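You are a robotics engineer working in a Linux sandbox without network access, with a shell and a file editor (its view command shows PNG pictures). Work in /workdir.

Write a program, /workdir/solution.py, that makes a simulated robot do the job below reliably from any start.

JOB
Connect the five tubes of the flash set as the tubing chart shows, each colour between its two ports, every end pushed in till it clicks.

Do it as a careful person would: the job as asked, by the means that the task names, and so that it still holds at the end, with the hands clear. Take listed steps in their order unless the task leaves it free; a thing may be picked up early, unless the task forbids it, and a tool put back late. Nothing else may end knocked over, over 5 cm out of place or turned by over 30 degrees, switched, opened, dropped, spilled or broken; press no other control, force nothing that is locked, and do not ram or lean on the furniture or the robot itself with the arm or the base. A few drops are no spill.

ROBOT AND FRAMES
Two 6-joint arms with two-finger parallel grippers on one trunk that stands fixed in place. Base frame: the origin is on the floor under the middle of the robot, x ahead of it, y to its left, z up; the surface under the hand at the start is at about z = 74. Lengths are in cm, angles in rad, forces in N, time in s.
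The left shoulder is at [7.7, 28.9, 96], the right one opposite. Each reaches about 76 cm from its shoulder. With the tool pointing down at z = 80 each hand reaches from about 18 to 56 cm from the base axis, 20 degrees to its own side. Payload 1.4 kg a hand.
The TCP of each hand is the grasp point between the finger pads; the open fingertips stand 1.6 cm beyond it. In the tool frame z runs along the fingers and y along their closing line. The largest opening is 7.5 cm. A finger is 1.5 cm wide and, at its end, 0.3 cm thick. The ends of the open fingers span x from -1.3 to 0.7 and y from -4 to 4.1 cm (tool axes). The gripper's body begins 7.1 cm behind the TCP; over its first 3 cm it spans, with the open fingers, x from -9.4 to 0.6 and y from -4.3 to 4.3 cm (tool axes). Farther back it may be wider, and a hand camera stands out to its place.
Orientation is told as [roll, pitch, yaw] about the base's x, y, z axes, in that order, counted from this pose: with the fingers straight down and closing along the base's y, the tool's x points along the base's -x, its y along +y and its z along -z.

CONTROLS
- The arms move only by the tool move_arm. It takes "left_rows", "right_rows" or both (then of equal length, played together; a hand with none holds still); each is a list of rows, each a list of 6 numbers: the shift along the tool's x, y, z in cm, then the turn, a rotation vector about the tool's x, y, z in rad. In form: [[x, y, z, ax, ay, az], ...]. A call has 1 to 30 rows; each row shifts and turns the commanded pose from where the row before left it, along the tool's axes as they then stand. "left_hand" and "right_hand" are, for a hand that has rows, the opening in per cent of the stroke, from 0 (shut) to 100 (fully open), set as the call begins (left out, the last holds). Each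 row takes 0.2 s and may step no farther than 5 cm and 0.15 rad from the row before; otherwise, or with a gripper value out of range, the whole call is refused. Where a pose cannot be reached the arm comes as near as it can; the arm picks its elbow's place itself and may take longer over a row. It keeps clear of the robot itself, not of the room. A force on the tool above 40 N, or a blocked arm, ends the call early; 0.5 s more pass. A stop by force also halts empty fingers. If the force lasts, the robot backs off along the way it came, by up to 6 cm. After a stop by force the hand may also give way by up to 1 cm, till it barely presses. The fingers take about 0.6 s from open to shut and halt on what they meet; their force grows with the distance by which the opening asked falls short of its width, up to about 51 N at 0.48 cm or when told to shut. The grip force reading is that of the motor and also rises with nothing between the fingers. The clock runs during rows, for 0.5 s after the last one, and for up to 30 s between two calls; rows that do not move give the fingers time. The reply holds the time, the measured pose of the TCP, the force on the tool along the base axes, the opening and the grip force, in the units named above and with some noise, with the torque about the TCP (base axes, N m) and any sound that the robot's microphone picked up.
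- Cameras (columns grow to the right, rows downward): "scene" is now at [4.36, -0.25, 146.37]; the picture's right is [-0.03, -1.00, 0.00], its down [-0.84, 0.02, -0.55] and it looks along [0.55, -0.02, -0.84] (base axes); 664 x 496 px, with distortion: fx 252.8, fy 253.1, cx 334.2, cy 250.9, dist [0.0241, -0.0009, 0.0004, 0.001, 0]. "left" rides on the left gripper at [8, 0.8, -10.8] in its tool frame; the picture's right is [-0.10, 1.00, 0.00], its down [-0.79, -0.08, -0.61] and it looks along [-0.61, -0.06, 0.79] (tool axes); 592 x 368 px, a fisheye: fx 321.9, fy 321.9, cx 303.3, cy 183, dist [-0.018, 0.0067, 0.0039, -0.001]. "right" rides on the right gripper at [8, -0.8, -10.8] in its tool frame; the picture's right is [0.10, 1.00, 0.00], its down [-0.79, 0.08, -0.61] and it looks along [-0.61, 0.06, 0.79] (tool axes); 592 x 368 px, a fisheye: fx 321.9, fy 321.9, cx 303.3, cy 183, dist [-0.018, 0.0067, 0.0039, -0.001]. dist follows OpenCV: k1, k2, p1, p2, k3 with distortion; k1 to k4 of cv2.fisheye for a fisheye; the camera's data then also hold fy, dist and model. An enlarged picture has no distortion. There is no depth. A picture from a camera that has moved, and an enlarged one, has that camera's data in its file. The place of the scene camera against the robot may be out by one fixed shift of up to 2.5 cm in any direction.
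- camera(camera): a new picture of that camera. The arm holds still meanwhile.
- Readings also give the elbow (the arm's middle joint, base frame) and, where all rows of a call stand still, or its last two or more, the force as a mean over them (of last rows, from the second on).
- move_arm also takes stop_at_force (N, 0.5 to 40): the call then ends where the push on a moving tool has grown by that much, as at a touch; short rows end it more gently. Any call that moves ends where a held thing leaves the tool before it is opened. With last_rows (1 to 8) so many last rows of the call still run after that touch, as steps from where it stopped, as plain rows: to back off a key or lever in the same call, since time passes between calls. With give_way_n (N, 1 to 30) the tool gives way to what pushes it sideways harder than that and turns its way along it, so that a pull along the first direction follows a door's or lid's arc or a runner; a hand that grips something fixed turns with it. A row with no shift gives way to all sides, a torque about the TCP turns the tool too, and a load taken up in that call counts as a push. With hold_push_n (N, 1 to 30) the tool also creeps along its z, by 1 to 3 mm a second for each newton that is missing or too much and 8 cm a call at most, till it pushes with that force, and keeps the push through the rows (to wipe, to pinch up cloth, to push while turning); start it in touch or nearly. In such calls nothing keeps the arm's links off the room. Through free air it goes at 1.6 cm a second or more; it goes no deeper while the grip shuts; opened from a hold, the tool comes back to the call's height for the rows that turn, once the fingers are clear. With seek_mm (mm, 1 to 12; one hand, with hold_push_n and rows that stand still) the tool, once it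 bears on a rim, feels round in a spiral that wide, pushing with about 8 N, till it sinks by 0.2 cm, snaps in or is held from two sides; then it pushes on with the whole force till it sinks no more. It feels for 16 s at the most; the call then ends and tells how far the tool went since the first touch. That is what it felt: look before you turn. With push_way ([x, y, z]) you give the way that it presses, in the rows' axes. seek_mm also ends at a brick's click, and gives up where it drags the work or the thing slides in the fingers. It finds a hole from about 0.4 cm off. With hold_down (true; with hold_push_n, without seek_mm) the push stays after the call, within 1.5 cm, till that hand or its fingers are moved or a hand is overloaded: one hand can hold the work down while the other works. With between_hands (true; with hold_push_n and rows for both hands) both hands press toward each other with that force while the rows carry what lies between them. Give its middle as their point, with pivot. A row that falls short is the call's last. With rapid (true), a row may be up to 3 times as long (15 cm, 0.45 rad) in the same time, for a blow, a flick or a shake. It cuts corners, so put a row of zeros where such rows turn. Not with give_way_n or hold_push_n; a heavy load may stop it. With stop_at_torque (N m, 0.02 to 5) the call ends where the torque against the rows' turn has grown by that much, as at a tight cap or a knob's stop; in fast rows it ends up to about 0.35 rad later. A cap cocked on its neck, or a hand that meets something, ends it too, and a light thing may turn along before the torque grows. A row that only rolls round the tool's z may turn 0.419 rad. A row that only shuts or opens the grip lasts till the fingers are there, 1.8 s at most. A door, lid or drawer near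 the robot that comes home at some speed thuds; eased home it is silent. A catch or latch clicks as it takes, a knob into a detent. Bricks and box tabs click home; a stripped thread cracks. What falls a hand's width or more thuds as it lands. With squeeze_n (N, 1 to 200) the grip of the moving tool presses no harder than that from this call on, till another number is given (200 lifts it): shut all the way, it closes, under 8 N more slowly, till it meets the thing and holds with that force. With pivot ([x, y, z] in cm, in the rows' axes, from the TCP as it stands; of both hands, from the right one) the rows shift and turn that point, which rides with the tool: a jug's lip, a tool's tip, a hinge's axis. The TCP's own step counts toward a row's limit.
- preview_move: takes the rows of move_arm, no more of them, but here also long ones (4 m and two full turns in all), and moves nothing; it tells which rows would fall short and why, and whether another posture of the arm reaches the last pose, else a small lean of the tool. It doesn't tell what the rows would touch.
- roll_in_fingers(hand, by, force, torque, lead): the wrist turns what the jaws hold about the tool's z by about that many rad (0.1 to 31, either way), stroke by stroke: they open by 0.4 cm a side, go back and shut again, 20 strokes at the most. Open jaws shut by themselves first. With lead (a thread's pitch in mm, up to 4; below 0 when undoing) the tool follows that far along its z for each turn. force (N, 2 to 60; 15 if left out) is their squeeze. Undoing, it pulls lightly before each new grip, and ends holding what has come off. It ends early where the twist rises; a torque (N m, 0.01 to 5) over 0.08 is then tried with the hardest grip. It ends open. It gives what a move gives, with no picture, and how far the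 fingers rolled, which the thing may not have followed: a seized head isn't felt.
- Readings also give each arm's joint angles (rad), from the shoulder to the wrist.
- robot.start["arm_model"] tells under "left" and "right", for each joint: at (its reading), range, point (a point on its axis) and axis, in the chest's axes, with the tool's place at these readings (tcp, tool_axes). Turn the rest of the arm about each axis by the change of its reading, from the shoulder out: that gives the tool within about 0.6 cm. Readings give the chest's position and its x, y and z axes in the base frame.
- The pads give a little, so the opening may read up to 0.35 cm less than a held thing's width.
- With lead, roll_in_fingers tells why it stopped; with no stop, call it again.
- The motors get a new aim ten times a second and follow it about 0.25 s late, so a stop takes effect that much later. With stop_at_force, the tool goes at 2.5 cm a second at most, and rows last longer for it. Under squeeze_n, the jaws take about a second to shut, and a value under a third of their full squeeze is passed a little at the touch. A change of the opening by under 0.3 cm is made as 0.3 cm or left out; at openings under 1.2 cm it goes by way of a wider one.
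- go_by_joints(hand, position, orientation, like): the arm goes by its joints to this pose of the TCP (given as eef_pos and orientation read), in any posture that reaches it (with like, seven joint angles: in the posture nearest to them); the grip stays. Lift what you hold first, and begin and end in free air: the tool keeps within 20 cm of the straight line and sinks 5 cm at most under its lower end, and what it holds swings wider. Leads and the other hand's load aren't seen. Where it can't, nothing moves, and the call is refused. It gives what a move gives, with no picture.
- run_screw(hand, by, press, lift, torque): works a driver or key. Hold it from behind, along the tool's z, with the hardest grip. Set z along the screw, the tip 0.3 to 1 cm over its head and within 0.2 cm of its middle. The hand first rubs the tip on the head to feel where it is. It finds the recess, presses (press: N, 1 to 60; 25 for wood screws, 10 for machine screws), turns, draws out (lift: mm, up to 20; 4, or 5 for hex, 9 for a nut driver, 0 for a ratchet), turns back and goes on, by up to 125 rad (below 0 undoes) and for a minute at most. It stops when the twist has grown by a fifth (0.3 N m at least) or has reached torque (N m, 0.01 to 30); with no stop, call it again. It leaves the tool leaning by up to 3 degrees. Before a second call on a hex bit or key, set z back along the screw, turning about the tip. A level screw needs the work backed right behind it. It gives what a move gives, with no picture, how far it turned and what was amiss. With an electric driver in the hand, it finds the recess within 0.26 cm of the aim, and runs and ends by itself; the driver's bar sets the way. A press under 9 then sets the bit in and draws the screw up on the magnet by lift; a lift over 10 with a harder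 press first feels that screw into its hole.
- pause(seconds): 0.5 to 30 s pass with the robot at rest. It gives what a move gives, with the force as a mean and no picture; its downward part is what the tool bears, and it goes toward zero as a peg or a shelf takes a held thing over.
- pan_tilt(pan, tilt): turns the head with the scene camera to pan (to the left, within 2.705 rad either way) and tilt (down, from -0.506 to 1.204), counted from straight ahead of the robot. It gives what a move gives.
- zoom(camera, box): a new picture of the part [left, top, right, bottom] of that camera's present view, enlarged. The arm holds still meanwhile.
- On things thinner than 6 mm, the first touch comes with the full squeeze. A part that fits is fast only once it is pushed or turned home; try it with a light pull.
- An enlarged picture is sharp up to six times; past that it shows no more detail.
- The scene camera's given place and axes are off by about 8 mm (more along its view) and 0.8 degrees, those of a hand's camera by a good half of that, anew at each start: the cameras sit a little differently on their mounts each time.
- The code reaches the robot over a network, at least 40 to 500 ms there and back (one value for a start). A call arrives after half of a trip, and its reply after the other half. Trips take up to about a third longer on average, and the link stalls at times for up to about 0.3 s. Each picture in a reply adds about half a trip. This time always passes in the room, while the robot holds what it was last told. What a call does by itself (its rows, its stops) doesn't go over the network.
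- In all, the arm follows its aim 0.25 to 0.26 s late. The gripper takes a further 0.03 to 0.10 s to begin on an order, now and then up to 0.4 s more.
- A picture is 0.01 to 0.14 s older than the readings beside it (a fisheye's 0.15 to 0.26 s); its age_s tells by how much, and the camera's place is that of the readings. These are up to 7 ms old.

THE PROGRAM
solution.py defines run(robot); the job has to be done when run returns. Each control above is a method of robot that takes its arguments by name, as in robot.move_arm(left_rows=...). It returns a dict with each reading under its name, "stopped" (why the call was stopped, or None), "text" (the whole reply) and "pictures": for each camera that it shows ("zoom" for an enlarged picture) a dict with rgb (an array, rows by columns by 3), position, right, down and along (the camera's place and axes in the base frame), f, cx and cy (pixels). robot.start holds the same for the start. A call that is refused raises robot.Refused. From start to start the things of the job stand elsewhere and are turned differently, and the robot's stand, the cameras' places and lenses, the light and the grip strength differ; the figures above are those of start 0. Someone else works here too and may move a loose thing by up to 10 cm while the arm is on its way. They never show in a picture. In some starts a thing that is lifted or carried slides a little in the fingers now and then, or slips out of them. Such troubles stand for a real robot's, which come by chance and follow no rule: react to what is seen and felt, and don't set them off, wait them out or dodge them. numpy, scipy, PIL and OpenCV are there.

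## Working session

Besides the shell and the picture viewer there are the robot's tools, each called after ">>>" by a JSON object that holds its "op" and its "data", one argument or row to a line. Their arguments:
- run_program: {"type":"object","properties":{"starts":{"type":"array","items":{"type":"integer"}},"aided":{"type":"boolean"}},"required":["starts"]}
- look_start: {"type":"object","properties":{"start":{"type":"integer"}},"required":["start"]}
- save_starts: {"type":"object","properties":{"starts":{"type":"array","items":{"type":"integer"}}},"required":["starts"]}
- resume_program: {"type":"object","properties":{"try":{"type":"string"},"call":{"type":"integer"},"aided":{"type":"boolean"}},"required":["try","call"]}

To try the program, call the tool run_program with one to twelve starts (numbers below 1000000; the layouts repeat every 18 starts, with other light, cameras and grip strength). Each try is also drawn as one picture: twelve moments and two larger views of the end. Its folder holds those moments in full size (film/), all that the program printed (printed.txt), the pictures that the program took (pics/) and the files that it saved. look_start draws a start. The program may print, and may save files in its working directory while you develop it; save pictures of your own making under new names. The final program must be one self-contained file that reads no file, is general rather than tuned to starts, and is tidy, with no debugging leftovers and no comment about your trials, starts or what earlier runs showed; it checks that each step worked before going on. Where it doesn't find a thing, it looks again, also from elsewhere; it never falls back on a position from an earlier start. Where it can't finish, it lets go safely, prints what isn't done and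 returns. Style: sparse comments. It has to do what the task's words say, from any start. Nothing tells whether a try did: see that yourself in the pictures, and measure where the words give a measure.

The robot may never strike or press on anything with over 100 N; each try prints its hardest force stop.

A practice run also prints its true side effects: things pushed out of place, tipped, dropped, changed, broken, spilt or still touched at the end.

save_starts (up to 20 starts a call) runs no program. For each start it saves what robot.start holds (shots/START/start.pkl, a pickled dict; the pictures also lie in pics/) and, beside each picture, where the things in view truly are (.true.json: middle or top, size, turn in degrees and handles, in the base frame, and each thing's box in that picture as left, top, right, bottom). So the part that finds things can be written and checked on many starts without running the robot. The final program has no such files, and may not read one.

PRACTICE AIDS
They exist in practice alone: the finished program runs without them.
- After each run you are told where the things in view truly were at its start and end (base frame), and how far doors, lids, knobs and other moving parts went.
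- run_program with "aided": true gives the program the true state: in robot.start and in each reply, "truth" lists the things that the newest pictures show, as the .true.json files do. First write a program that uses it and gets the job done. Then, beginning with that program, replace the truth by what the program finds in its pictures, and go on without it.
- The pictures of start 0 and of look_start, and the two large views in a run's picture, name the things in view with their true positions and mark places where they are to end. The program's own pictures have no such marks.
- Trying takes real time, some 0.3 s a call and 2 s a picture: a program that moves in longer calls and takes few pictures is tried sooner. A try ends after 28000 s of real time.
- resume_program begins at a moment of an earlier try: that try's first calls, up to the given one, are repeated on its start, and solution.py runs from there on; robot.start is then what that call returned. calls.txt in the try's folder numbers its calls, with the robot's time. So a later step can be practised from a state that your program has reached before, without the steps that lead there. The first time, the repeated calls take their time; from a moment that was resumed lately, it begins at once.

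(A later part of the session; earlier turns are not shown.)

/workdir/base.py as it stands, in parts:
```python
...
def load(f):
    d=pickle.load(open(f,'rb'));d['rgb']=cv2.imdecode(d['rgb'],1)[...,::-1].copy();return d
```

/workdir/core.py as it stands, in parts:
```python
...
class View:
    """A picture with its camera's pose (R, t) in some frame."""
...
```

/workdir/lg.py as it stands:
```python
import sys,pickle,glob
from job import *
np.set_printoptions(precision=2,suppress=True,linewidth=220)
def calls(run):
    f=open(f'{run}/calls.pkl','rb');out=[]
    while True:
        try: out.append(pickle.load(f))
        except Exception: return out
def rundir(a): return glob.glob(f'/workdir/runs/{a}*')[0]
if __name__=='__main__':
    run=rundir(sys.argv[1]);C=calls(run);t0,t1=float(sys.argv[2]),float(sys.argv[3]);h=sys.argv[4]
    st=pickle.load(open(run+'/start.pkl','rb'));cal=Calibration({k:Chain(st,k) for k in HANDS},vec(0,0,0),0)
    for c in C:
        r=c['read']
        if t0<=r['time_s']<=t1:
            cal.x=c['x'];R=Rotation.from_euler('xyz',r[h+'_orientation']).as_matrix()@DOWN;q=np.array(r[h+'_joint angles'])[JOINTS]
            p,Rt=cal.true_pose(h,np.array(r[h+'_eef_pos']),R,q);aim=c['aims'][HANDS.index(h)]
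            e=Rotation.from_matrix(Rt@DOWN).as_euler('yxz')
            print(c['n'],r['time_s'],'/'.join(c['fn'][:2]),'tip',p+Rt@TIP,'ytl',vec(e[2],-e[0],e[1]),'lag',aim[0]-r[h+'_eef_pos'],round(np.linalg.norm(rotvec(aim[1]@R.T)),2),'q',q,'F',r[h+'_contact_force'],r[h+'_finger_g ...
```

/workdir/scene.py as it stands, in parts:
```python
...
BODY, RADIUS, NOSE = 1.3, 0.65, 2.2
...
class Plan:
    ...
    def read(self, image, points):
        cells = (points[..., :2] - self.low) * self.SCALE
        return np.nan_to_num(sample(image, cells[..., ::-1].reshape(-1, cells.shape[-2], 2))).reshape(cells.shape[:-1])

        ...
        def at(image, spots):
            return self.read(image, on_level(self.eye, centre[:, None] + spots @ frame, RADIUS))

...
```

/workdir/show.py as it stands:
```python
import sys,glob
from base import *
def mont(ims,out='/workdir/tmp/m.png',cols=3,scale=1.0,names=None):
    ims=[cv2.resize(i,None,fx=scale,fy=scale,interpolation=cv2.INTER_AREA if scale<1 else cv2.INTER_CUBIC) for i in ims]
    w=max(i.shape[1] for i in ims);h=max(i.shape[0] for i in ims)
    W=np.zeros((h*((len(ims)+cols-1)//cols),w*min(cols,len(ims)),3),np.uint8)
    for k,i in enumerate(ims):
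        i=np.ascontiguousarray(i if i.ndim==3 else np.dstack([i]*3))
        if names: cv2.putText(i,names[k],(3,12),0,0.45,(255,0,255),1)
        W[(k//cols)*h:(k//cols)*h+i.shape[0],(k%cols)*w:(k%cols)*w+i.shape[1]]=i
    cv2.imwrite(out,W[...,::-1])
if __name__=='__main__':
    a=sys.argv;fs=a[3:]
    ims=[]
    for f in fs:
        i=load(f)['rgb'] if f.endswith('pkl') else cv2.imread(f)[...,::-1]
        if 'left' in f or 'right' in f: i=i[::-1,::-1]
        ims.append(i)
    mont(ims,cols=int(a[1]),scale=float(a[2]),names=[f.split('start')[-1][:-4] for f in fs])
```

```bash
cd /workdir; cat runs/009_start4/printed.txt | cut -c1-260 | head -150; ls runs/009_start4/ runs/009_start4/k | head -120
```

```text
left 7 [ 0.78  0.48 -0.28] [48.07 21.46 73.76 -0.  ]
right 7 [-1.04 -0.05  0.7 ] [47.78 20.71 73.92 -0.03]

loose red(-7.8,-18.9,-93|0.96) red(-6.2,13.1,86|0.95) blu(-11.7,-37.5,84|0.96) blu(-14.0,-69.2,-93|0.96) yel(-8.0,-27.8,87|0.93) yel(-9.5,-67.2,-91|0.88) gre(-13.5,-18.4,-95|0.97) gre(-10.2,19.3,83|0.96) bla(-6.0,-39.2,-95|0.92) bla(-3.0,1.1,85|0.88)
[69] cost 0.0 left hand: red to SOLVENTS A
  seen [-0.2   0.02  0.  ] 0.97
  down [-0.06  0.05  0.16] [-1.08 -1.61  7.11]
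  gap 1.34
  sight True [-0.01 -0.03  0.05]
  push [-3.1  -0.01  1.88] ['snap'] x [-2.48, -2.28, -2.14, -1.87, -1.53, -1.29] end [ -1.29   0.25   2.18 -21.19   0.88   8.24]
  SOLVENTS A 0.88
loose red(-6.9,-22.9,-53|0.95) blu(-11.7,-37.5,84|0.96) blu(-14.0,-69.2,-93|0.96) yel(-8.0,-27.8,87|0.93) yel(-9.5,-67.2,-91|0.89) gre(-13.5,-18.4,-91|0.97) gre(-10.2,19.3,83|0.96) bla(-6.0,-39.2,-95|0.92) bla(-3.0,1.1,85|0.75)
[124] cost -2.8 left hand: red to PUMP A
  seen [-0.02  0.08 -0.04] 0.97
  down [-0.1  -0.02  0.13] [-3.25  3.39  7.5 ]
  gap 1.34
  sight True [-0.01 -0.01  0.01]
  push [ -3.   -12.87   2.01] ['snap'] x [-2.52, -2.35, -2.15, -1.93, -1.75, -1.32] end [ -1.32 -12.56   2.33 -14.79   2.11  -0.33]
  SOLVENTS A 0.87  PUMP A 0.92
loose blu(-11.7,-37.5,84|0.96) blu(-14.0,-69.2,-93|0.96) yel(-8.0,-27.8,86|0.93) yel(-9.5,-67.2,-92|0.89) gre(-13.5,-18.3,-91|0.97) gre(-10.2,19.3,83|0.96) bla(-5.9,-39.2,-93|0.91) bla(-3.0,1.1,85|0.76)
[178] cost 0.2 right hand: yellow to PUMP OUT
  seen [0.04 0.1  0.01] 0.97
  down [-0.18  0.13  0.1 ] [-2.4  -5.47 12.52]
  gap 1.34
  sight True [-0.03  0.02  0.01]
  push [ -2.91 -23.8    1.9 ] ['snap'] x [-2.44, -2.18, -1.94, -1.75, -1.56, -1.14] end [ -1.14 -24.26   2.26 -14.95  -1.89   1.6 ]
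  SOLVENTS A 0.87  PUMP A 0.92  PUMP OUT 0.90
loose blu(-11.6,-37.5,81|0.96) blu(-14.0,-69.2,-93|0.96) yel(-10.7,-56.6,-82|0.93) gre(-13.5,-18.3,-91|0.97) gre(-10.2,19.3,83|0.96) bla(-5.9,-39.2,-94|0.92) bla(-3.0,1.1,85|0.76)
[234] cost -3.3 right hand: yellow to COLUMN IN
  seen [-0.11 -0.37 -0.02] 0.97
  down [-0.02 -0.21  0.31] [-4.73  3.95 14.18]
  gap 1.34
  sight True [ 0.    0.07 -0.  ]
  push [ -3.   -44.08   1.96] ['snap'] x [-2.13, -1.89, -1.64, -1.53, -1.41, -0.92] end [ -0.92 -44.28   2.47 -11.6    0.31  -0.74]
  SOLVENTS A 0.88  PUMP A 0.92  COLUMN IN 0.78  PUMP OUT 0.90
loose blu(-11.7,-37.5,83|0.96) blu(-14.0,-69.2,-93|0.96) gre(-13.5,-18.4,-91|0.97) gre(-10.2,19.3,83|0.96) bla(-5.9,-39.2,-93|0.91) bla(-3.0,1.1,85|0.75)
[285] cost 1.0 right hand: blue to SOLVENTS B
  seen [-0.07  0.17  0.01] 0.97
  down [-0.16  0.09  0.16] [-2.88 -7.33 16.98]
  gap 1.34
  sight False [0. 0. 0.]
  push [-2.95 -5.46  2.12] ['snap'] x [-2.15, -1.89, -1.58, -1.32, -1.02, -0.49] end [ -0.49  -5.81   2.31 -12.99   5.24   2.16]
  SOLVENTS A 0.86  PUMP A 0.92  SOLVENTS B 0.94  COLUMN IN 0.81  PUMP OUT 0.90
loose blu(-13.2,-30.2,-82|0.96) gre(-10.2,19.3,83|0.96) gre(-13.0,-18.4,-93|0.95) bla(-6.0,-39.2,-95|0.92) bla(-3.0,1.1,85|0.75)
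[341] cost 4.8 right hand: moving the black tube [ -5.9 -38.9   0.6] 0.3 0 [ -7.77 -55.8    0.    -1.66   0.2    0.  ]
  seen [0.09 0.63 0.01] 0.79
  HALTED stopped in row 3 (right hand): the force on the tool passed its limit at 53 N (the readings are from after the stop); the commanded pose is now the measured one
  SOLVENTS A 0.87  PUMP A 0.92  SOLVENTS B 0.94  COLUMN IN 0.81  PUMP OUT 0.91
loose blu(-13.1,-30.2,-81|0.97) gre(-10.2,19.3,83|0.96) gre(-13.0,-18.3,-93|0.95) bla(-5.9,-39.2,-92|0.91) bla(-12.2,-42.6,-146|0.82)
[357] cost 5.0 left hand: blue to PUMP B
  seen [ 0.01 -0.19 -0.02] 0.96
  down [ 0.04 -0.31  0.46] [-1.11  3.49  9.51]
  HALTED the fingers landed on something
  SOLVENTS A 0.87  PUMP A 0.92  SOLVENTS B 0.94  COLUMN IN 0.86  PUMP OUT 0.90
loose blu(-12.9,-30.3,-82|0.97) gre(-10.2,19.3,83|0.96) gre(-12.9,-18.4,-92|0.94) bla(-5.9,-39.2,-92|0.90) bla(-12.2,-42.7,-147|0.82)
[391] cost 6.3 left hand: green to DETECTOR IN
  seen [-0.21  0.07  0.01] 0.97
  down [0.   0.07 0.25] [-0.95 -1.3   6.02]
  gap 1.34
  sight True [-0.02 -0.    0.  ]
  push [ -3.   -30.98   1.93] ['snap'] x [-2.23, -2.04, -1.84, -1.61, -1.42, -0.99] end [ -0.99 -30.57   2.26 -14.24  -0.92   1.21]
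  SOLVENTS A 0.88  PUMP A 0.92  SOLVENTS B 0.94  COLUMN IN 0.86  PUMP OUT 0.91  DETECTOR IN 0.92
loose blu(-12.9,-30.5,-80|0.97) gre(-12.1,-24.9,-31|0.84) bla(-5.9,-39.2,-92|0.90) bla(-12.1,-42.7,-147|0.82)
[450] cost 0.7 right hand: green to COLUMN OUT
  HALTED stopped in row 10 (right hand): the force on the tool passed its limit at 108 N (the readings are from after the stop); the commanded pose is now the measured one
  SOLVENTS A 0.87  PUMP A 0.93  SOLVENTS B 0.94  COLUMN IN 0.86  PUMP OUT 0.89  DETECTOR IN 0.92
loose blu(-13.0,-30.5,-80|0.97) gre(-12.2,-24.9,-31|0.84) bla(-5.9,-39.2,-94|0.89) bla(-3.0,1.1,84|0.75)
[464] cost 3.6 right hand: green to COLUMN OUT
  seen [ 0.21 -0.18 -0.04] 0.83
  down [0.1  0.16 0.28] [-2.4  -2.56  6.72]
  gap 1.34
  sight True [-0.01  0.05 -0.02]
  push [ -3.02 -49.6    2.04] [] x [-1.8, -1.6, -1.46, -1.33, -1.25, -1.18, -1.09, -1.01, -0.97, -0.88] end [ -0.88 -49.92   3.    -7.69   4.6  -15.68]
  push [ -3.06 -49.63   2.32] [] x [-1.5, -1.3, -1.18, -1.13, -1.06, -0.95, -0.91, -0.87, -0.8, -0.7] end [ -0.7  -50.21   3.45 -17.17   2.62  -3.69]
  push [ -3.   -49.25   2.2 ] [] x [-1.6, -1.18, -1.12, -1.04, -0.93, -0.9, -0.85, -0.75, -0.68, -0.63] end [ -0.63 -49.91   3.19 -18.74   3.27  -5.65]
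  push [ -3.1  -49.34   1.75] [] x [-1.46, -1.17, -1.08, -1.03, -0.95, -0.91, -0.8, -0.76, -0.73, -0.63] end [ -0.63 -49.87   2.9  -16.63   4.57 -11.04]
  push [ -2.99 -49.6    1.63] [] x [-1.71, -1.21, -1.1, -1.02, -0.95, -0.87, -0.81, -0.75, -0.68, -0.61] end [ -0.61 -50.22   2.79 -15.74   2.4  -10.19]
  push [ -3.02 -49.91   1.78] [] x [-1.9, -1.21, -1.09, -1.0, -0.96, -0.9, -0.8, -0.77, -0.7, -0.63] end [ -0.63 -50.62   3.06 -14.03   2.49  -5.59]
  push [ -2.94 -49.89   2.17] [] x [-1.54, -1.17, -1.06, -1.0, -0.94, -0.87, -0.79, -0.74, -0.68, -0.6] end [ -0.6  -50.61   3.28 -19.98   4.2   -7.33]
  HALTED the green plug did not click into COLUMN OUT
  SOLVENTS A 0.87  PUMP A 0.93  SOLVENTS B 0.87  COLUMN IN 0.83  PUMP OUT 0.89  DETECTOR IN 0.92
loose blu(-15.7,-30.4,-95|0.97) gre(-6.5,-49.0,-13|0.91) bla(-5.9,-39.2,-94|0.89) bla(-3.0,1.1,85|0.76)
[719] cost 2.7 right hand: green to COLUMN OUT
  seen [ 0.03 -0.   -0.07] 0.9
  down [ 0.09 -0.08  0.18] [-15.43  -0.45  25.78]
  HALTED stopped in row 1 (right hand): the force on the tool passed its limit at 40 N (the readings are from after the stop); the commanded pose is now the measured one
  SOLVENTS A 0.88  PUMP A 0.93  SOLVENTS B 0.86  COLUMN IN 0.84  PUMP OUT 0.90  DETECTOR IN 0.93
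loose blu(-15.7,-30.4,-95|0.97) gre(-6.7,-48.8,-14|0.92) bla(-5.9,-39.2,-93|0.90) bla(-3.0,1.1,85|0.77)
[743] cost 5.7 right hand: green to COLUMN OUT
  seen [ 0.03  0.03 -0.09] 0.9
  down [ 0.06 -0.25  0.09] [-17.28   0.32  31.31]
  HALTED stopped in row 1 (right hand): the force on the tool passed its limit at 40 N (the readings are from after the stop); the commanded pose is now the measured one
  SOLVENTS A 0.86  PUMP A 0.93  SOLVENTS B 0.86  COLUMN IN 0.84  PUMP OUT 0.89  DETECTOR IN 0.93
loose blu(-15.7,-30.4,-95|0.97) gre(-7.3,-48.5,-14|0.92) bla(-5.9,-39.2,-93|0.90) bla(-3.0,1.1,85|0.76)
[768] cost 5.7 left hand: raking [-2.5  -4.66  0.   -1.57  0.1   0.4 ]
  HALTED stopped in row 8 (left hand): the force on the tool passed its limit at 46 N (the readings are from after the stop); the commanded pose is now the measured one
  SOLVENTS A 0.88  PUMP A 0.93  SOLVENTS B 0.00  COLUMN IN 0.84  PUMP OUT 0.90  DETECTOR IN 0.93
loose blu(-4.9,-8.3,15|0.97) gre(-7.3,-48.5,-14|0.92) bla(-6.0,-39.5,-94|0.92) bla(-3.5,0.4,65|0.85)
[798] cost 6.2 right hand: moving the green tube [ -7.6 -48.4   0.6] 0.3 0 [ -4.85 -53.8    0.    -1.39   0.2    0.  ]
  seen [ 0.06 -0.   -0.06] 0.94
  down [-0.11 -0.01  0.25] [-2.74 -0.12 12.9 ]
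  gap 1.34
  SOLVENTS A 0.88  PUMP A 0.93  SOLVENTS B 0.00  COLUMN IN 0.84  PUMP OUT 0.91  DETECTOR IN 0.93
loose blu(-4.9,-8.3,15|0.97) gre(-7.1,-50.9,-34|0.93) bla(-5.9,-39.6,-93|0.91) bla(-3.5,0.4,65|0.85)
[829] cost 8.5 left hand: moving the blue tube [-8.6 -9.3  0. ] 3.8 0 [-5.69  8.2   0.    1.34  0.2   0.  ]
  down [-0.15  0.05  0.21] [ 0.09 -0.29  7.44]
  gap 0.22
  SOLVENTS A 0.87  PUMP A 0.92  SOLVENTS B 0.00  COLUMN IN 0.84  PUMP OUT 0.89  DETECTOR IN 0.93
loose gre(-7.1,-50.9,-34|0.93) bla(-5.9,-39.6,-93|0.91) bla(-3.5,0.4,65|0.85)
[860] cost 8.6 right hand: moving the green tube [ -7.4 -50.7   0.6] 0.3 0 [ -4.85 -53.8    0.    -1.39   0.2    0.  ]
  seen [ 0.09 -0.11 -0.01] 0.94
  down [-0.02 -0.13  0.23] [-3.17  0.03 15.65]
  gap 1.22
  SOLVENTS A 0.87  PUMP A 0.93  SOLVENTS B 0.00  COLUMN IN 0.84  PUMP OUT 0.90  DETECTOR IN 0.93
loose gre(-6.9,-51.4,-41|0.91) bla(-6.0,-39.5,-95|0.93) bla(-3.5,0.4,65|0.85)
[889] cost 8.7 right hand: green to COLUMN OUT
  seen [ 0.1  -0.1  -0.01] 0.91
  down [-0.14 -0.18  0.24] [-6.98  2.37 16.56]
  gap 1.22
  sight True [ 0.    0.04 -0.01]
  HALTED stopped in row 6 (right hand): the arm was blocked; the commanded pose is now the measured one
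  SOLVENTS A 0.87  PUMP A 0.92  SOLVENTS B 0.00  COLUMN IN 0.84  PUMP OUT 0.89  DETECTOR IN 0.93
loose gre(-5.9,-49.3,-17|0.91) bla(-6.0,-39.5,-95|0.93) bla(-3.5,0.4,65|0.86)
[945] cost 7.8 right hand: moving the black tube [ -5.9 -39.2   0.6] 0.3 0 [ -7.78 -55.8    0.    -1.65   0.2    0.  ]
  seen [0.1  0.04 0.01] 0.76
  down [ 0.13 -0.    0.23] [-2.75 -0.82  8.17]
  gap 1.34
  SOLVENTS A 0.88  PUMP A 0.93  SOLVENTS B 0.00  COLUMN IN 0.84  PUMP OUT 0.89  DETECTOR IN 0.93
loose gre(-5.8,-49.1,-15|0.85) bla(-4.6,-16.0,83|0.87) bla(-6.4,-56.2,-100|0.83)
[976] cost -0.2 right hand: black to COLLECT IN
  seen [-0.11 -0.16  0.12] 0.85
  down [ 0.05 -0.09  0.32] [-2.08  1.28  9.77]
  gap 1.34
  sight True [-0.02 -0.08 -0.03]
  push [ -2.9  -57.73   2.03] [] x [-2.21, -2.16, -2.1, -1.95, -1.73, -1.67, -1.62, -1.54, -1.45, -1.37] end [ -1.37 -57.54   2.92 -18.68   0.15  -0.18]
  push [ -3.08 -57.7    2.35] [] x [-2.15, -2.01, -1.91, -1.79, -1.71, -1.63, -1.58, -1.53, -1.44, -1.39] end [ -1.39 -57.57   3.   -17.86   0.56  -3.97]
  push [ -2.94 -57.51   2.21] [] x [-2.1, -2.01, -1.94, -1.88, -1.8, -1.74, -1.66, -1.41, -1.33, -1.26] end [ -1.26 -57.43   2.82 -22.46   1.05   0.73]
  push [ -2.13 -57.68   2.25] [] x [-2.21, -2.2, -2.21, -2.15] end [ -2.15 -57.14   2.54   0.22  -0.7   -1.64]
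  push [ -2.3  -57.95   2.  ] [] x [-2.24, -2.17, -2.08, -2.08, -1.97, -1.96, -1.9, -1.8, -1.77, -1.64] end [ -1.64 -57.63   3.47 -13.49   0.08  -5.73]
  push [ -3.06 -58.09   1.73] [] x [-2.16, -2.1, -2.03, -1.98, -1.9, -1.81, -1.77, -1.71, -1.65, -1.57] end [ -1.57 -57.94   2.44 -15.6   -0.42  -7.01]
  push [ -2.91 -58.16   2.2 ] [] x [-2.15, -2.1, -2.05, -1.95, -1.89, -1.84, -1.79, -1.7, -1.63, -1.58] end [ -1.58 -57.94   2.76 -19.86   0.    -4.84]
  HALTED the black plug did not click into COLLECT IN
  SOLVENTS A 0.88  PUMP A 0.93  SOLVENTS B 0.00  COLUMN IN 0.84  PUMP OUT 0.89  DETECTOR IN 0.94
loose gre(-6.7,-47.7,-10|0.92) bla(-5.0,-60.0,-35|0.96) bla(-5.7,-24.1,77|0.85)
[1206] cost 2.4 right hand: black to COLLECT IN
  seen [ 0.1  -0.07  0.03] 0.84
  down [-0.01 -0.2   0.24] [-10.81   3.76  21.52]
  gap 1.34
  sight True [-0.01 -0.03 -0.02]
  push [ -3.08 -57.8    1.84] [] x [-2.44, -2.25, -2.05, -1.86, -1.75, -1.69, -1.59, -1.49, -1.41, -1.31] end [ -1.31 -57.58   2.72 -14.35  -0.41  -9.83]
runs/009_start4/:
calls.pkl
calls.txt
film
film.png
k
pics
printed.txt
solution.py
start.pkl

runs/009_start4/k:
0003_scene_find_set.pkl
0004_scene_find_set.pkl
0005_scene_find_set.pkl
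0007_left_calibrate.pkl
0009_left_calibrate.pkl
0011_left_calibrate.pkl
0013_left_calibrate.pkl
0015_left_calibrate.pkl
0017_left_calibrate.pkl
0019_left_calibrate.pkl
0023_right_calibrate.pkl
0025_right_calibrate.pkl
0027_right_calibrate.pkl
0029_right_calibrate.pkl
0031_right_calibrate.pkl
0033_right_calibrate.pkl
0035_right_calibrate.pkl
0038_scene_survey.pkl
0039_scene_survey.pkl
0040_scene_survey.pkl
0042_left_spot_again.pkl
0051_left_connect.pkl
0052_left_connect.pkl
0065_left_connect.pkl
0069_scene_survey.pkl
0070_scene_survey.pkl
0071_scene_survey.pkl
0073_left_spot_again.pkl
0082_left_connect.pkl
0083_left_connect.pkl
0096_left_connect.pkl
0100_scene_survey.pkl
0101_scene_survey.pkl
0102_scene_survey.pkl
0104_right_spot_again.pkl
0113_right_connect.pkl
0114_right_connect.pkl
0127_right_connect.pkl
0131_scene_survey.pkl
0132_scene_survey.pkl
0133_scene_survey.pkl
0135_right_spot_again.pkl
0142_right_connect.pkl
0143_right_connect.pkl
0156_right_connect.pkl
0160_scene_survey.pkl
0161_scene_survey.pkl
0162_scene_survey.pkl
0164_right_spot_again.pkl
0173_right_connect.pkl
0174_right_connect.pkl
0187_right_connect.pkl
0191_scene_survey.pkl
0192_scene_survey.pkl
0193_scene_survey.pkl
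0195_right_spot_again.pkl
0200_scene_survey.pkl
0201_scene_survey.pkl
0202_scene_survey.pkl
0204_left_spot_again.pkl
0213_scene_survey.pkl
0214_scene_survey.pkl
0215_scene_survey.pkl
0217_left_spot_again.pkl
0226_left_connect.pkl
0227_left_connect.pkl
0239_left_connect.pkl
0243_scene_survey.pkl
0244_scene_survey.pkl
0245_scene_survey.pkl
0250_scene_survey.pkl
0251_scene_survey.pkl
0252_scene_survey.pkl
0254_right_spot_again.pkl
0263_right_connect.pkl
0264_right_connect.pkl
0381_scene_survey.pkl
0382_scene_survey.pkl
0383_scene_survey.pkl
0385_right_spot_again.pkl
0396_scene_survey.pkl
0397_scene_survey.pkl
0398_scene_survey.pkl
0400_right_spot_again.pkl
0411_scene_survey.pkl
0412_scene_survey.pkl
0413_scene_survey.pkl
0423_scene_survey.pkl
0424_scene_survey.pkl
0425_scene_survey.pkl
0427_right_spot_again.pkl
0439_scene_survey.pkl
0440_scene_survey.pkl
0441_scene_survey.pkl
0454_scene_survey.pkl
0455_scene_survey.pkl
0456_scene_survey.pkl
0458_right_spot_again.pkl
0469_scene_survey.pkl
0470_scene_survey.pkl
0471_scene_survey.pkl
0473_right_spot_again.pkl
0481_right_connect.pkl
0482_right_connect.pkl
0501_scene_survey.pkl
0502_scene_survey.pkl
0503_scene_survey.pkl
0505_right_spot_again.pkl
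```

View /workdir/start0/pics/000_scene.png

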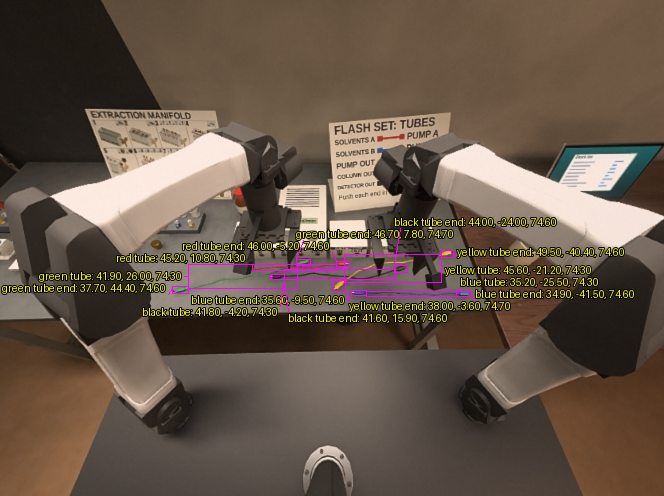

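View /workdir/tmp/m.png

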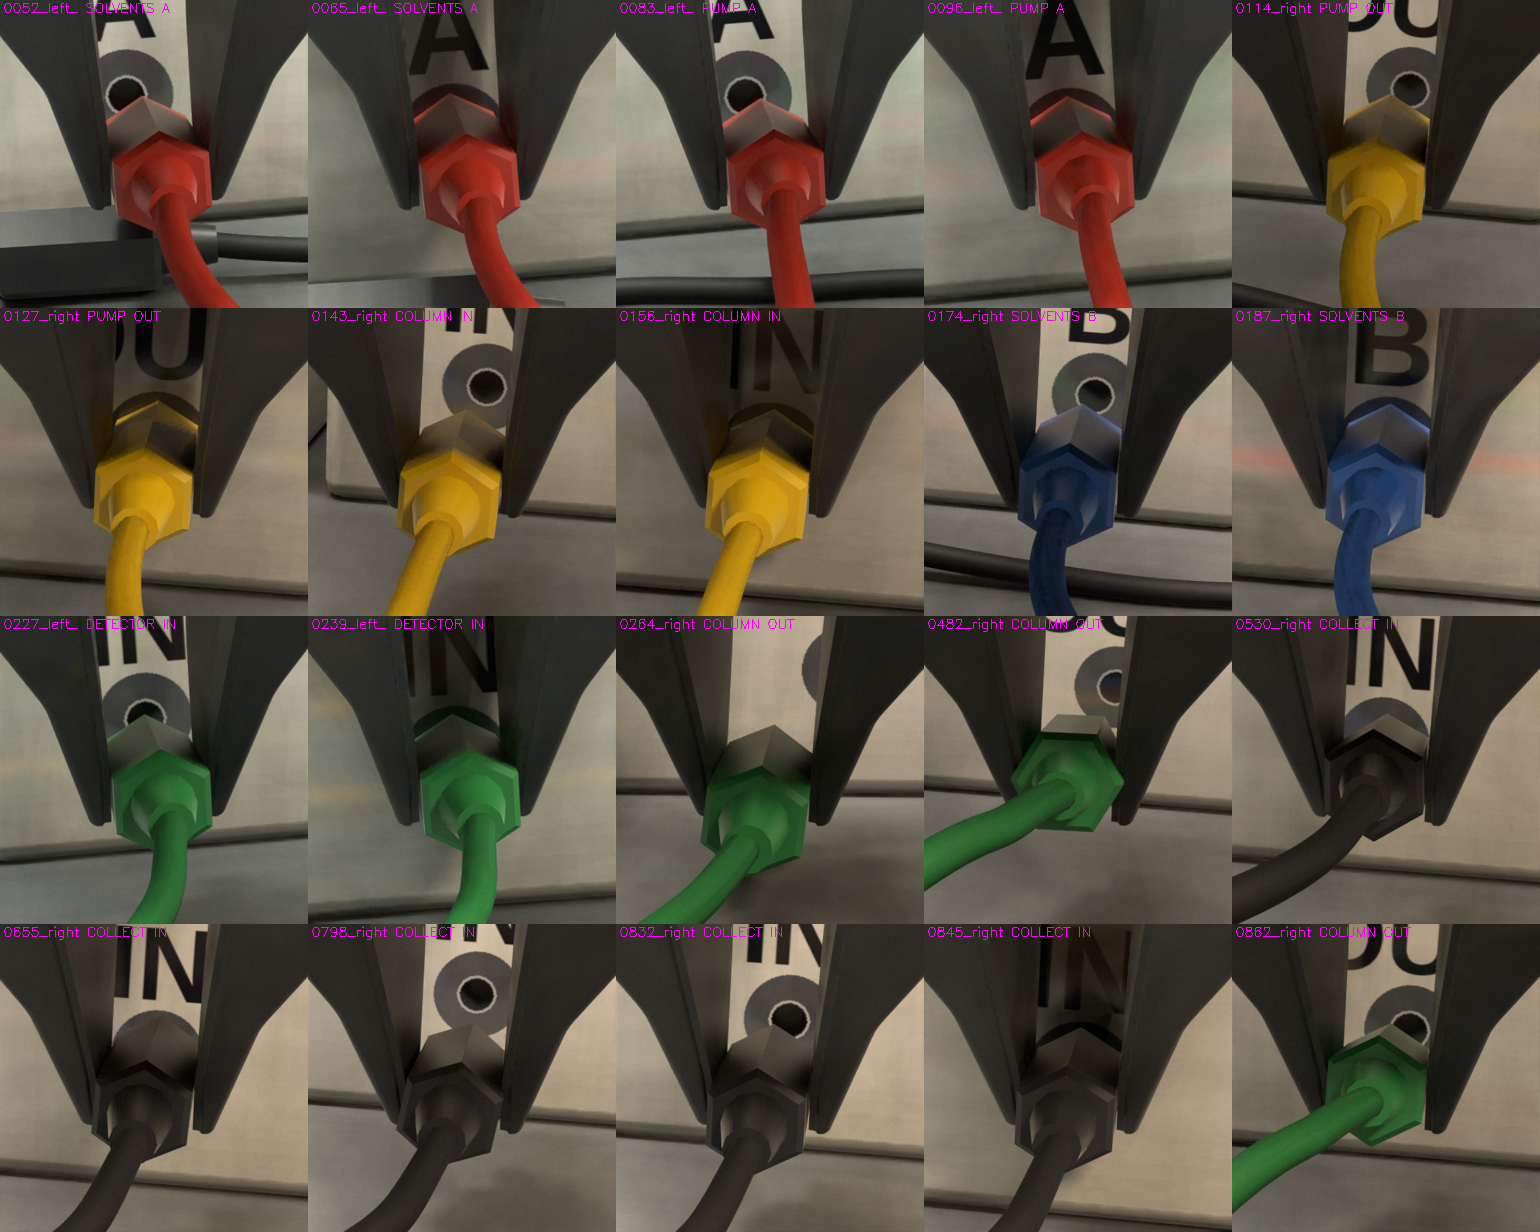

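```bash
cd /workdir; cat runs/009_start4/printed.txt | cut -c1-220 | tail -n +150; cat t9.py; cat t11.py; ls shots; ls -la --time-style=full-iso runs/009_start4 | head; ls runs
```

```text
  push [ -3.08 -57.8    1.84] [] x [-2.44, -2.25, -2.05, -1.86, -1.75, -1.69, -1.59, -1.49, -1.41, -1.31] end [ -1.31 -57.58   2.72 -14.35  -0.41  -9.83]
  push [ -4.11 -57.22   1.92] [] x [-2.84, -2.4, -2.26, -2.19, -2.1, -2.02, -1.99, -1.88, -1.8, -1.74] end [ -1.74 -57.39   2.86 -20.13   1.38  -3.1 ]
  push [ -2.3  -57.66   2.53] [] x [-3.02, -3.14, -2.51, -2.17, -2.07, -2.02, -1.93, -1.92, -1.83, -1.76] end [ -1.76 -57.19   3.88 -10.76  -0.03  -5.96]
  push [ -3.02 -57.51   1.77] [] x [-2.22, -2.17, -2.11, -2.01, -1.97, -1.89, -1.82, -1.75, -1.71, -1.65] end [ -1.65 -57.34   2.57 -18.43   0.95  -5.15]
  push [ -2.28 -57.83   2.08] [] x [-2.9, -2.93, -2.18, -1.99, -1.92, -1.83, -1.85, -1.78, -1.71, -1.64] end [ -1.64 -57.68   3.45 -11.85  -0.38  -3.49]
  push [ -3.01 -58.06   1.76] [] x [-2.13, -2.06, -1.98, -1.96, -1.84, -1.81, -1.71, -1.68, -1.59, -1.52] end [ -1.52 -57.89   2.37 -20.46   0.8   -4.77]
  push [ -2.99 -58.09   2.06] [] x [-2.12, -2.07, -1.99, -1.92, -1.87, -1.76, -1.73, -1.65, -1.59, -1.52] end [ -1.52 -57.91   2.84 -17.65   0.33  -3.84]
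  HALTED the black plug did not click into COLLECT IN
  SOLVENTS A 0.88  PUMP A 0.93  SOLVENTS B 0.00  COLUMN IN 0.83  PUMP OUT 0.90  DETECTOR IN 0.94
loose gre(-7.1,-47.0,-6|0.93) bla(-5.4,-59.4,-33|0.96) bla(-5.6,-24.1,74|0.85)
[1445] cost 5.4 right hand: black to COLLECT IN
  seen [ 0.13 -0.1   0.03] 0.85
  down [ 0.14 -0.13  0.22] [-11.12   4.07  20.33]
  HALTED stopped in row 1 (right hand): the force on the tool passed its limit at 40 N (the readings are from after the stop); the commanded pose is now the measured one
  SOLVENTS A 0.89  PUMP A 0.93  SOLVENTS B 0.00  COLUMN IN 0.84  PUMP OUT 0.89  DETECTOR IN 0.94
loose gre(-7.1,-47.0,-6|0.93) bla(-4.8,-59.3,-34|0.96) bla(-5.7,-24.1,76|0.85)
[1466] cost 8.4 right hand: black to COLLECT IN
  seen [ 0.14 -0.09  0.04] 0.84
  down [ 0.01 -0.13  0.18] [-11.24   3.7   24.07]
  gap 1.34
  sight True [ 0.   -0.01 -0.01]
  HALTED stopped in row 6 (right hand): the arm was blocked; the commanded pose is now the measured one
  SOLVENTS A 0.89  PUMP A 0.93  SOLVENTS B 0.00  COLUMN IN 0.84  PUMP OUT 0.90  DETECTOR IN 0.94
loose gre(-7.2,-46.7,-5|0.93) bla(-5.4,-59.4,-33|0.96) bla(-5.7,-24.1,76|0.86)
[1523] cost 11.4 right hand: black to COLLECT IN
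  seen [ 0.18 -0.1   0.03] 0.84
  down [ 0.07 -0.07  0.17] [-12.57   3.8   23.  ]
  gap 1.34
  sight True [-0.   -0.01 -0.01]
  push [ -2.99 -57.82   1.97] ['snap'] x [-2.26, -2.04, -1.87, -1.7, -1.49, -1.39, -0.94] end [ -0.94 -57.65   2.54 -15.59   1.53   0.28]
  SOLVENTS A 0.88  PUMP A 0.92  SOLVENTS B 0.00  COLUMN IN 0.83  PUMP OUT 0.89  DETECTOR IN 0.94  COLLECT IN 0.80
loose gre(-7.2,-46.7,-5|0.93) bla(-5.6,-24.1,73|0.87)
[1576] cost 11.6 right hand: green to COLUMN OUT
  seen [-0.06  0.14 -0.07] 0.87
  down [0.01 0.04 0.16] [-7.68 -1.61 14.36]
  gap 1.34
  sight True [-0.    0.01  0.  ]
  push [ -2.97 -49.57   1.93] [] x [-2.33, -2.31, -2.22, -2.16] end [ -2.16 -49.76   2.06  -8.44   0.58  -1.01]
  push [ -2.97 -49.57   2.35] [] x [-2.3, -2.18, -2.0, -1.9, -1.85, -1.78, -1.72, -1.64, -1.58, -1.54] end [ -1.54 -49.8    2.9  -20.     1.18  -4.11]
  push [ -3.   -49.31   2.12] [] x [-2.36, -2.29, -2.22, -2.15] end [ -2.15 -49.41   2.28 -10.51  -0.03   2.03]
  push [ -3.04 -49.33   1.79] [] x [-2.33, -2.27, -2.2, -2.15] end [ -2.15 -49.39   1.9   -6.75  -0.38  -0.46]
  push [ -3.08 -49.66   1.61] [] x [-2.34, -2.28, -2.19, -2.11] end [ -2.11 -49.67   1.73 -10.2    0.41   1.15]
  push [ -2.98 -49.91   1.84] [] x [-2.33, -2.28, -2.19, -2.12] end [ -2.12 -49.97   1.94  -6.3    0.66  -2.48]
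  push [ -3.05 -49.93   2.13] [] x [-2.34, -2.28, -2.21, -2.16] end [ -2.16 -50.     2.26 -11.27  -0.01   3.54]
  HALTED the green plug did not click into COLUMN OUT
  SOLVENTS A 0.88  PUMP A 0.93  SOLVENTS B 0.00  COLUMN IN 0.81  PUMP OUT 0.89  DETECTOR IN 0.93  COLLECT IN 0.82
loose gre(-5.8,-49.2,-15|0.92) bla(-5.6,-25.4,77|0.85)
[1738] cost -0.7 right hand: black to DETECTOR OUT
  seen [-0.04  0.09  0.03] 0.92
  down [0.28 0.09 0.14] [-0.64 -0.51  3.55]
  gap 1.34
  sight False [0. 0. 0.]
  push [ -2.99 -36.63   1.93] [] x [-2.5, -2.4, -2.33, -2.27] end [ -2.27 -36.8    2.06 -13.41   0.36   8.05]
  push [ -2.93 -36.62   2.31] [] x [-2.49, -2.37, -2.27, -2.07, -1.9, -1.74, -1.62, -1.53, -1.44, -1.35] end [ -1.35 -37.04   2.77 -21.56   0.17  -3.55]
  push [ -3.07 -36.24   2.1 ] [] x [-2.48, -2.42, -2.37, -2.27] end [ -2.27 -36.46   2.29 -10.29  -0.55   0.3 ]
  push [ -2.99 -36.28   1.75] [] x [-2.48, -2.43, -2.35, -2.25] end [ -2.25 -36.42   1.91  -8.75   0.83   0.01]
  push [ -2.95 -36.56   1.68] [] x [-2.47, -2.43, -2.36, -2.3] end [ -2.3  -36.73   1.97  -6.21   1.14  -1.59]
  push [ -2.91 -36.83   1.77] [] x [-2.46, -2.39, -2.35, -2.26] end [ -2.26 -37.08   1.92 -10.41   0.71   1.1 ]
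  push [ -3.01 -36.93   2.07] [] x [-2.48, -2.43, -2.35, -2.26] end [ -2.26 -37.17   2.22 -11.58  -0.66   0.35]
  HALTED the black plug did not click into DETECTOR OUT
  SOLVENTS A 0.88  PUMP A 0.93  SOLVENTS B 0.00  COLUMN IN 0.81  PUMP OUT 0.87  DETECTOR IN 0.94  COLLECT IN 0.83
loose gre(-12.2,-45.0,-20|0.96) bla(-5.9,-36.6,0|0.95)
[1900] cost -0.2 right hand: black to DETECTOR OUT
  seen [-0.18  0.1  -0.03] 0.9
  down [ 0.24 -0.12  0.16] [-3.8  -0.46  6.95]
  gap 1.34
  sight False [0. 0. 0.]
  push [ -3.   -36.57   1.95] [] x [-2.32, -2.22, -2.09, -1.88, -1.7, -1.55, -1.48, -1.41, -1.3, -1.2] end [ -1.2  -37.05   2.62 -26.17   0.42   1.81]
  push [ -2.97 -36.51   2.39] [] x [-2.34, -2.19, -2.05, -1.91, -1.82, -1.7, -1.63, -1.51, -1.42, -1.35] end [ -1.35 -37.03   2.76 -18.02   2.07  -3.77]
  push [ -2.92 -36.32   2.11] [] x [-2.31, -2.26, -2.18, -2.09, -2.04, -1.97, -1.9, -1.84, -1.78, -1.69] end [ -1.69 -36.48   2.68 -20.57   1.99  -1.69]
  push [ -3.08 -36.3    1.77] [] x [-2.3, -2.25, -2.15, -2.11] end [ -2.11 -36.44   1.81  -8.47   0.01   0.27]
  push [ -2.99 -36.63   1.65] [] x [-2.34, -2.28, -2.2, -2.12] end [ -2.12 -36.85   1.82  -9.06   0.1    0.11]
  push [ -3.01 -36.96   1.85] [] x [-2.34, -2.24, -2.19, -2.13] end [ -2.13 -37.18   2.2   -8.4    0.51  -1.36]
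  push [ -2.97 -36.94   2.14] [] x [-2.25, -2.11, -1.94, -1.84, -1.76, -1.63, -1.57, -1.46, -1.36, -1.3] end [ -1.3  -37.07   2.71 -23.47   0.51  -1.92]
  HALTED the black plug did not click into DETECTOR OUT
  SOLVENTS A 0.89  PUMP A 0.93  SOLVENTS B 0.00  COLUMN IN 0.81  PUMP OUT 0.86  DETECTOR IN 0.94  COLLECT IN 0.83
loose gre(-12.8,-44.6,-25|0.96) bla(-6.0,-36.1,0|0.95)
[2099] cost 2.8 right hand: black to DETECTOR OUT
  seen [-0.06 -0.01 -0.03] 0.9
  down [ 0.08 -0.1   0.11] [-9.81 -2.57 15.43]
  gap 1.34
  sight False [0. 0. 0.]
  push [ -2.97 -36.55   2.02] [] x [-2.34, -2.21, -2.08, -1.93, -1.8, -1.74, -1.65, -1.58, -1.47, -1.4] end [ -1.4  -37.     2.69 -21.86  -0.42  -1.03]
  push [ -3.04 -36.62   2.35] [] x [-2.35, -2.24, -2.07, -1.93, -1.85, -1.77, -1.68, -1.63, -1.56, -1.49] end [ -1.49 -37.01   2.85 -15.16   2.44  -7.9 ]
  push [ -2.97 -36.33   2.22] [] x [-2.34, -2.28, -2.21, -2.13] end [ -2.13 -36.44   2.4   -9.69  -0.7   -0.43]
  push [ -3.08 -36.25   1.71] [] x [-2.35, -2.28, -2.2, -2.11] end [ -2.11 -36.42   1.96  -9.21   0.07   0.04]
  push [ -2.95 -36.64   1.66] [] x [-2.34, -2.25, -2.2, -2.12] end [ -2.12 -36.85   1.9   -8.02  -0.38  -1.84]
  push [ -3.02 -36.89   1.77] [] x [-2.32, -2.27, -2.19, -2.13] end [ -2.13 -37.01   2.04  -8.78   0.11  -2.78]
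  push [ -3.09 -36.9    2.11] [] x [-2.25, -2.02, -1.93, -1.87, -1.78, -1.72, -1.66, -1.58, -1.49, -1.45] end [ -1.45 -37.09   2.85 -23.54   1.65   2.42]
  HALTED the black plug did not click into DETECTOR OUT
  SOLVENTS A 0.88  PUMP A 0.92  SOLVENTS B 0.00  COLUMN IN 0.81  PUMP OUT 0.86  DETECTOR IN 0.94  COLLECT IN 0.84
loose gre(-14.2,-45.6,-43|0.94) bla(-5.9,-36.4,1|0.95)
[2287] cost 5.8 right hand: black to DETECTOR OUT
  seen [-0.12  0.03 -0.02] 0.9
  down [-0.01 -0.08  0.13] [-6.98 -2.61 11.98]
  gap 1.34
  sight False [0. 0. 0.]
  push [ -2.98 -36.59   1.93] [] x [-2.49, -2.44, -2.34, -2.06, -1.94, -1.83, -1.69, -1.6, -1.52, -1.44] end [ -1.44 -37.05   2.66 -25.02   0.01   2.77]
  push [ -3.08 -36.55   2.38] [] x [-2.44, -2.41, -2.32, -2.29] end [ -2.29 -36.77   2.56  -3.85  -0.34  -8.  ]
  push [ -3.05 -36.31   2.12] [] x [-2.45, -2.4, -2.32, -2.26] end [ -2.26 -36.48   2.31  -9.32   0.36   0.1 ]
  push [ -3.   -36.33   1.72] [] x [-2.47, -2.41, -2.33, -2.27] end [ -2.27 -36.42   2.02  -7.42   0.79  -0.47]
  push [ -3.   -36.55   1.61] [] x [-2.49, -2.43, -2.35, -2.25] end [ -2.25 -36.8    1.99 -10.85   0.02   1.45]
  push [ -2.92 -36.87   1.81] [] x [-2.48, -2.42, -2.33, -2.3] end [ -2.3  -37.16   2.05  -7.34   0.43  -0.76]
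  push [ -2.9  -36.84   2.22] [] x [-2.36, -2.21, -2.07, -2.0, -1.92, -1.84, -1.79, -1.69, -1.62, -1.53] end [ -1.53 -37.1    2.81 -20.99   1.96  -4.08]
  HALTED the black plug did not click into DETECTOR OUT
open ports: {'DETECTOR OUT', 'PUMP B', 'COLUMN OUT'}
from scene import *
from show import mont
import time,pickle
np.set_printoptions(precision=2,suppress=True,linewidth=200)
A=pickle.load(open('tmp/sv.pkl','rb'))
Y0=[26.75,36.75,26.75,21.75,21.75,36.75,31.75,26.75,26.75]
out=[];E=[]
for s,(vs,tr) in enumerate(A):
    t0=time.time();P=Plan(vs,(-24,-80),(5,34));O=vec(53.5 if s==1 else 48.5,Y0[s],74)
    ok=(P.x>-19)&(P.y>-73.5)&((P.x<-.5)|(P.y>4)|(P.y<-62.5))
    line=f'{s}'
    for c in P.shows:
        ps=P.plugs(c,ok);T=np.array([k for k,v in tr.items() if v==c])-O
        line+=f' {c[:3]}'
        for k,p in enumerate(ps[:3]):
            e=p.centre-T[np.linalg.norm(T-p.centre,axis=1).argmin()] if len(T) else vec(9,9,9)
            line+=f' {p.score:.2f}'+(f'({e[0]:.1f},{e[1]:.1f},{np.degrees(p.yaw):.0f})' if k<2 else '!')
            if k<2: E.append(np.r_[p.centre[:2],e[:2],np.sin(p.yaw)])
            if c=='black' and k<2:
                i,j=((p.centre[:2]-P.low)*10).astype(int)
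                for im in(np.clip(128+120*P.light,0,255),np.dstack([P.shows[c]*255]*3)):
                    im=np.pad(im,((30,30),(30,30),(0,0)))
                    out.append(im[i+10:i+50,j:j+60].astype(np.uint8)[::-1,::-1])
    print(line,round(time.time()-t0,1))
mont(out,cols=8,scale=3)
E=np.array(E);E=E[np.abs(E[:,2:4]).max(1)<1]
for k in(2,3):
    M=np.c_[np.ones(len(E)),E[:,:2],E[:,4]];c=np.linalg.lstsq(M,E[:,k],rcond=None)[0];print(c.round(4).tolist(),(E[:,k]-M@c).std())
from dev import *
A=pickle.load(open('tmp/sv.pkl','rb'))
Y0=[26.75,36.75,26.75,21.75,21.75,36.75,31.75,26.75,26.75]
class R: pass
for s,(vs,tr) in enumerate(A):
    r=R();r.start=pickle.load(open(f'shots/{s}/start.pkl','rb'));j=Job(r)
    j.rig.calibration=Calibration({a.hand:a.chain for a in j.rig.arms},vec(53.5 if s==1 else 48.5,Y0[s],74),0)
    j.overview=lambda:vs;j.scene_pose=vs[0].R,vs[0].t
    plan=Plan(vs,(-30,-90),(0,30))
    j.edges=(plan.x[plan.plain[:, 300:900].mean(1) > 0.5, 0].min(),plan.y[0, plan.plain[150:290].mean(0) > 0.5].min())
    j.served={(arm.hand, port): j.serves(arm, port) for arm in j.rig.arms for port in PORTS}
    print(s,np.array(j.edges),''.join('-LRB'[j.served['left',p]+2*j.served['right',p]] for p in PORTS),end='')
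    j.survey();t0=time.time()
    print(' C',[(round(float(c),1),a.args[0].hand[0],k) for c,a,k in j.connections()],round(time.time()-t0,1))
    print(' S',[(round(float(c),1),a.args[0].hand[0],k[0],a.args[1].behind,round(a.args[2]),a.args[3][[0,1,3]].round(1).tolist()) for c,a,k in j.shifts()],round(time.time()-t0,1))
    print(' R',sorted([(round(float(c),1),a.args[0].hand[0],k[0],a.args[1][[0,1,3]].round(1).tolist()) for c,a,k in j.rakes()])[:3],round(time.time()-t0,1))
0
1
10
11
12
13
14
15
16
17
2
3
4
5
6
7
8
9
total 6416
drwxr-xr-x  5 agent agent    4096 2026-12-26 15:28:06.829851026 +0000 .
drwxr-xr-x 18 agent agent    4096 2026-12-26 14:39:19.921982471 +0000 ..
-rw-r--r--  1 agent agent 2741472 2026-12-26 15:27:01.633853954 +0000 calls.pkl
-rw-r--r--  1 agent agent   28710 1970-01-01 00:00:00.000000000 +0000 calls.txt
drwxr-xr-x  2 agent agent    4096 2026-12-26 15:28:06.613851036 +0000 film
-rw-r--r--  1 agent agent 1421654 1970-01-01 00:00:00.000000000 +0000 film.png
drwxr-xr-x  2 agent agent   12288 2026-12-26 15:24:31.113860714 +0000 k
drwxr-xr-x  2 agent agent   12288 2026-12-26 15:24:31.082999251 +0000 pics
-rw-r--r--  1 agent agent   20194 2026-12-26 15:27:01.633853954 +0000 printed.txt
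002_start9
003_start0
004_start0
004_start1
004_start2
004_start3
004_start4
004_start5
004_start6
004_start7
004_start8
005_start3
006_start4
007_start4
008_start4
009_start4
```

```bash
cd /workdir; cat > pv.py <<'E'
"""plan views of all surveys in a run: pv.py RUN [first last step]"""
import sys,glob
from job import *
from base import load
from show import mont
from lg import rundir
def plan_img(ds,low=(-24,-80),high=(6,34),s=7):
    vs=[View(d).at(*ds[0]['scene_pose']) for d in ds]
    x,y=np.meshgrid(np.arange(high[0],low[0],-1/s),np.arange(high[1],low[1],-1/s),indexing='ij')
    P=np.stack([x,y,np.full_like(x,RADIUS)],-1)
    L=np.array([v.read(v.rgb.astype(np.float32),P) for v in vs]);n=np.isfinite(L).sum(0)
    im=np.nan_to_num(L).sum(0)/np.maximum(n,1)
    return np.clip(im*140/np.median(im[len(im)//2]),0,255).astype(np.uint8)
if __name__=='__main__':
    run=rundir(sys.argv[1]);fs=sorted(glob.glob(run+'/k/*scene_survey.pkl'))
    G=[fs[i:i+3] for i in range(0,len(fs),3)]
    if len(sys.argv)>2: G=G[slice(*map(int,sys.argv[2:]))]
    ims=[];names=[]
    for g in G:
        ds=[load(f) for f in g];ims.append(plan_img(ds));names.append(f"{g[0].split('/')[-1][:4]} t={ds[0]['read']['time_s']:.0f}")
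    mont(ims,cols=2,names=names)
E
python pv.py 009 0 14
```

```text
(no output)
```

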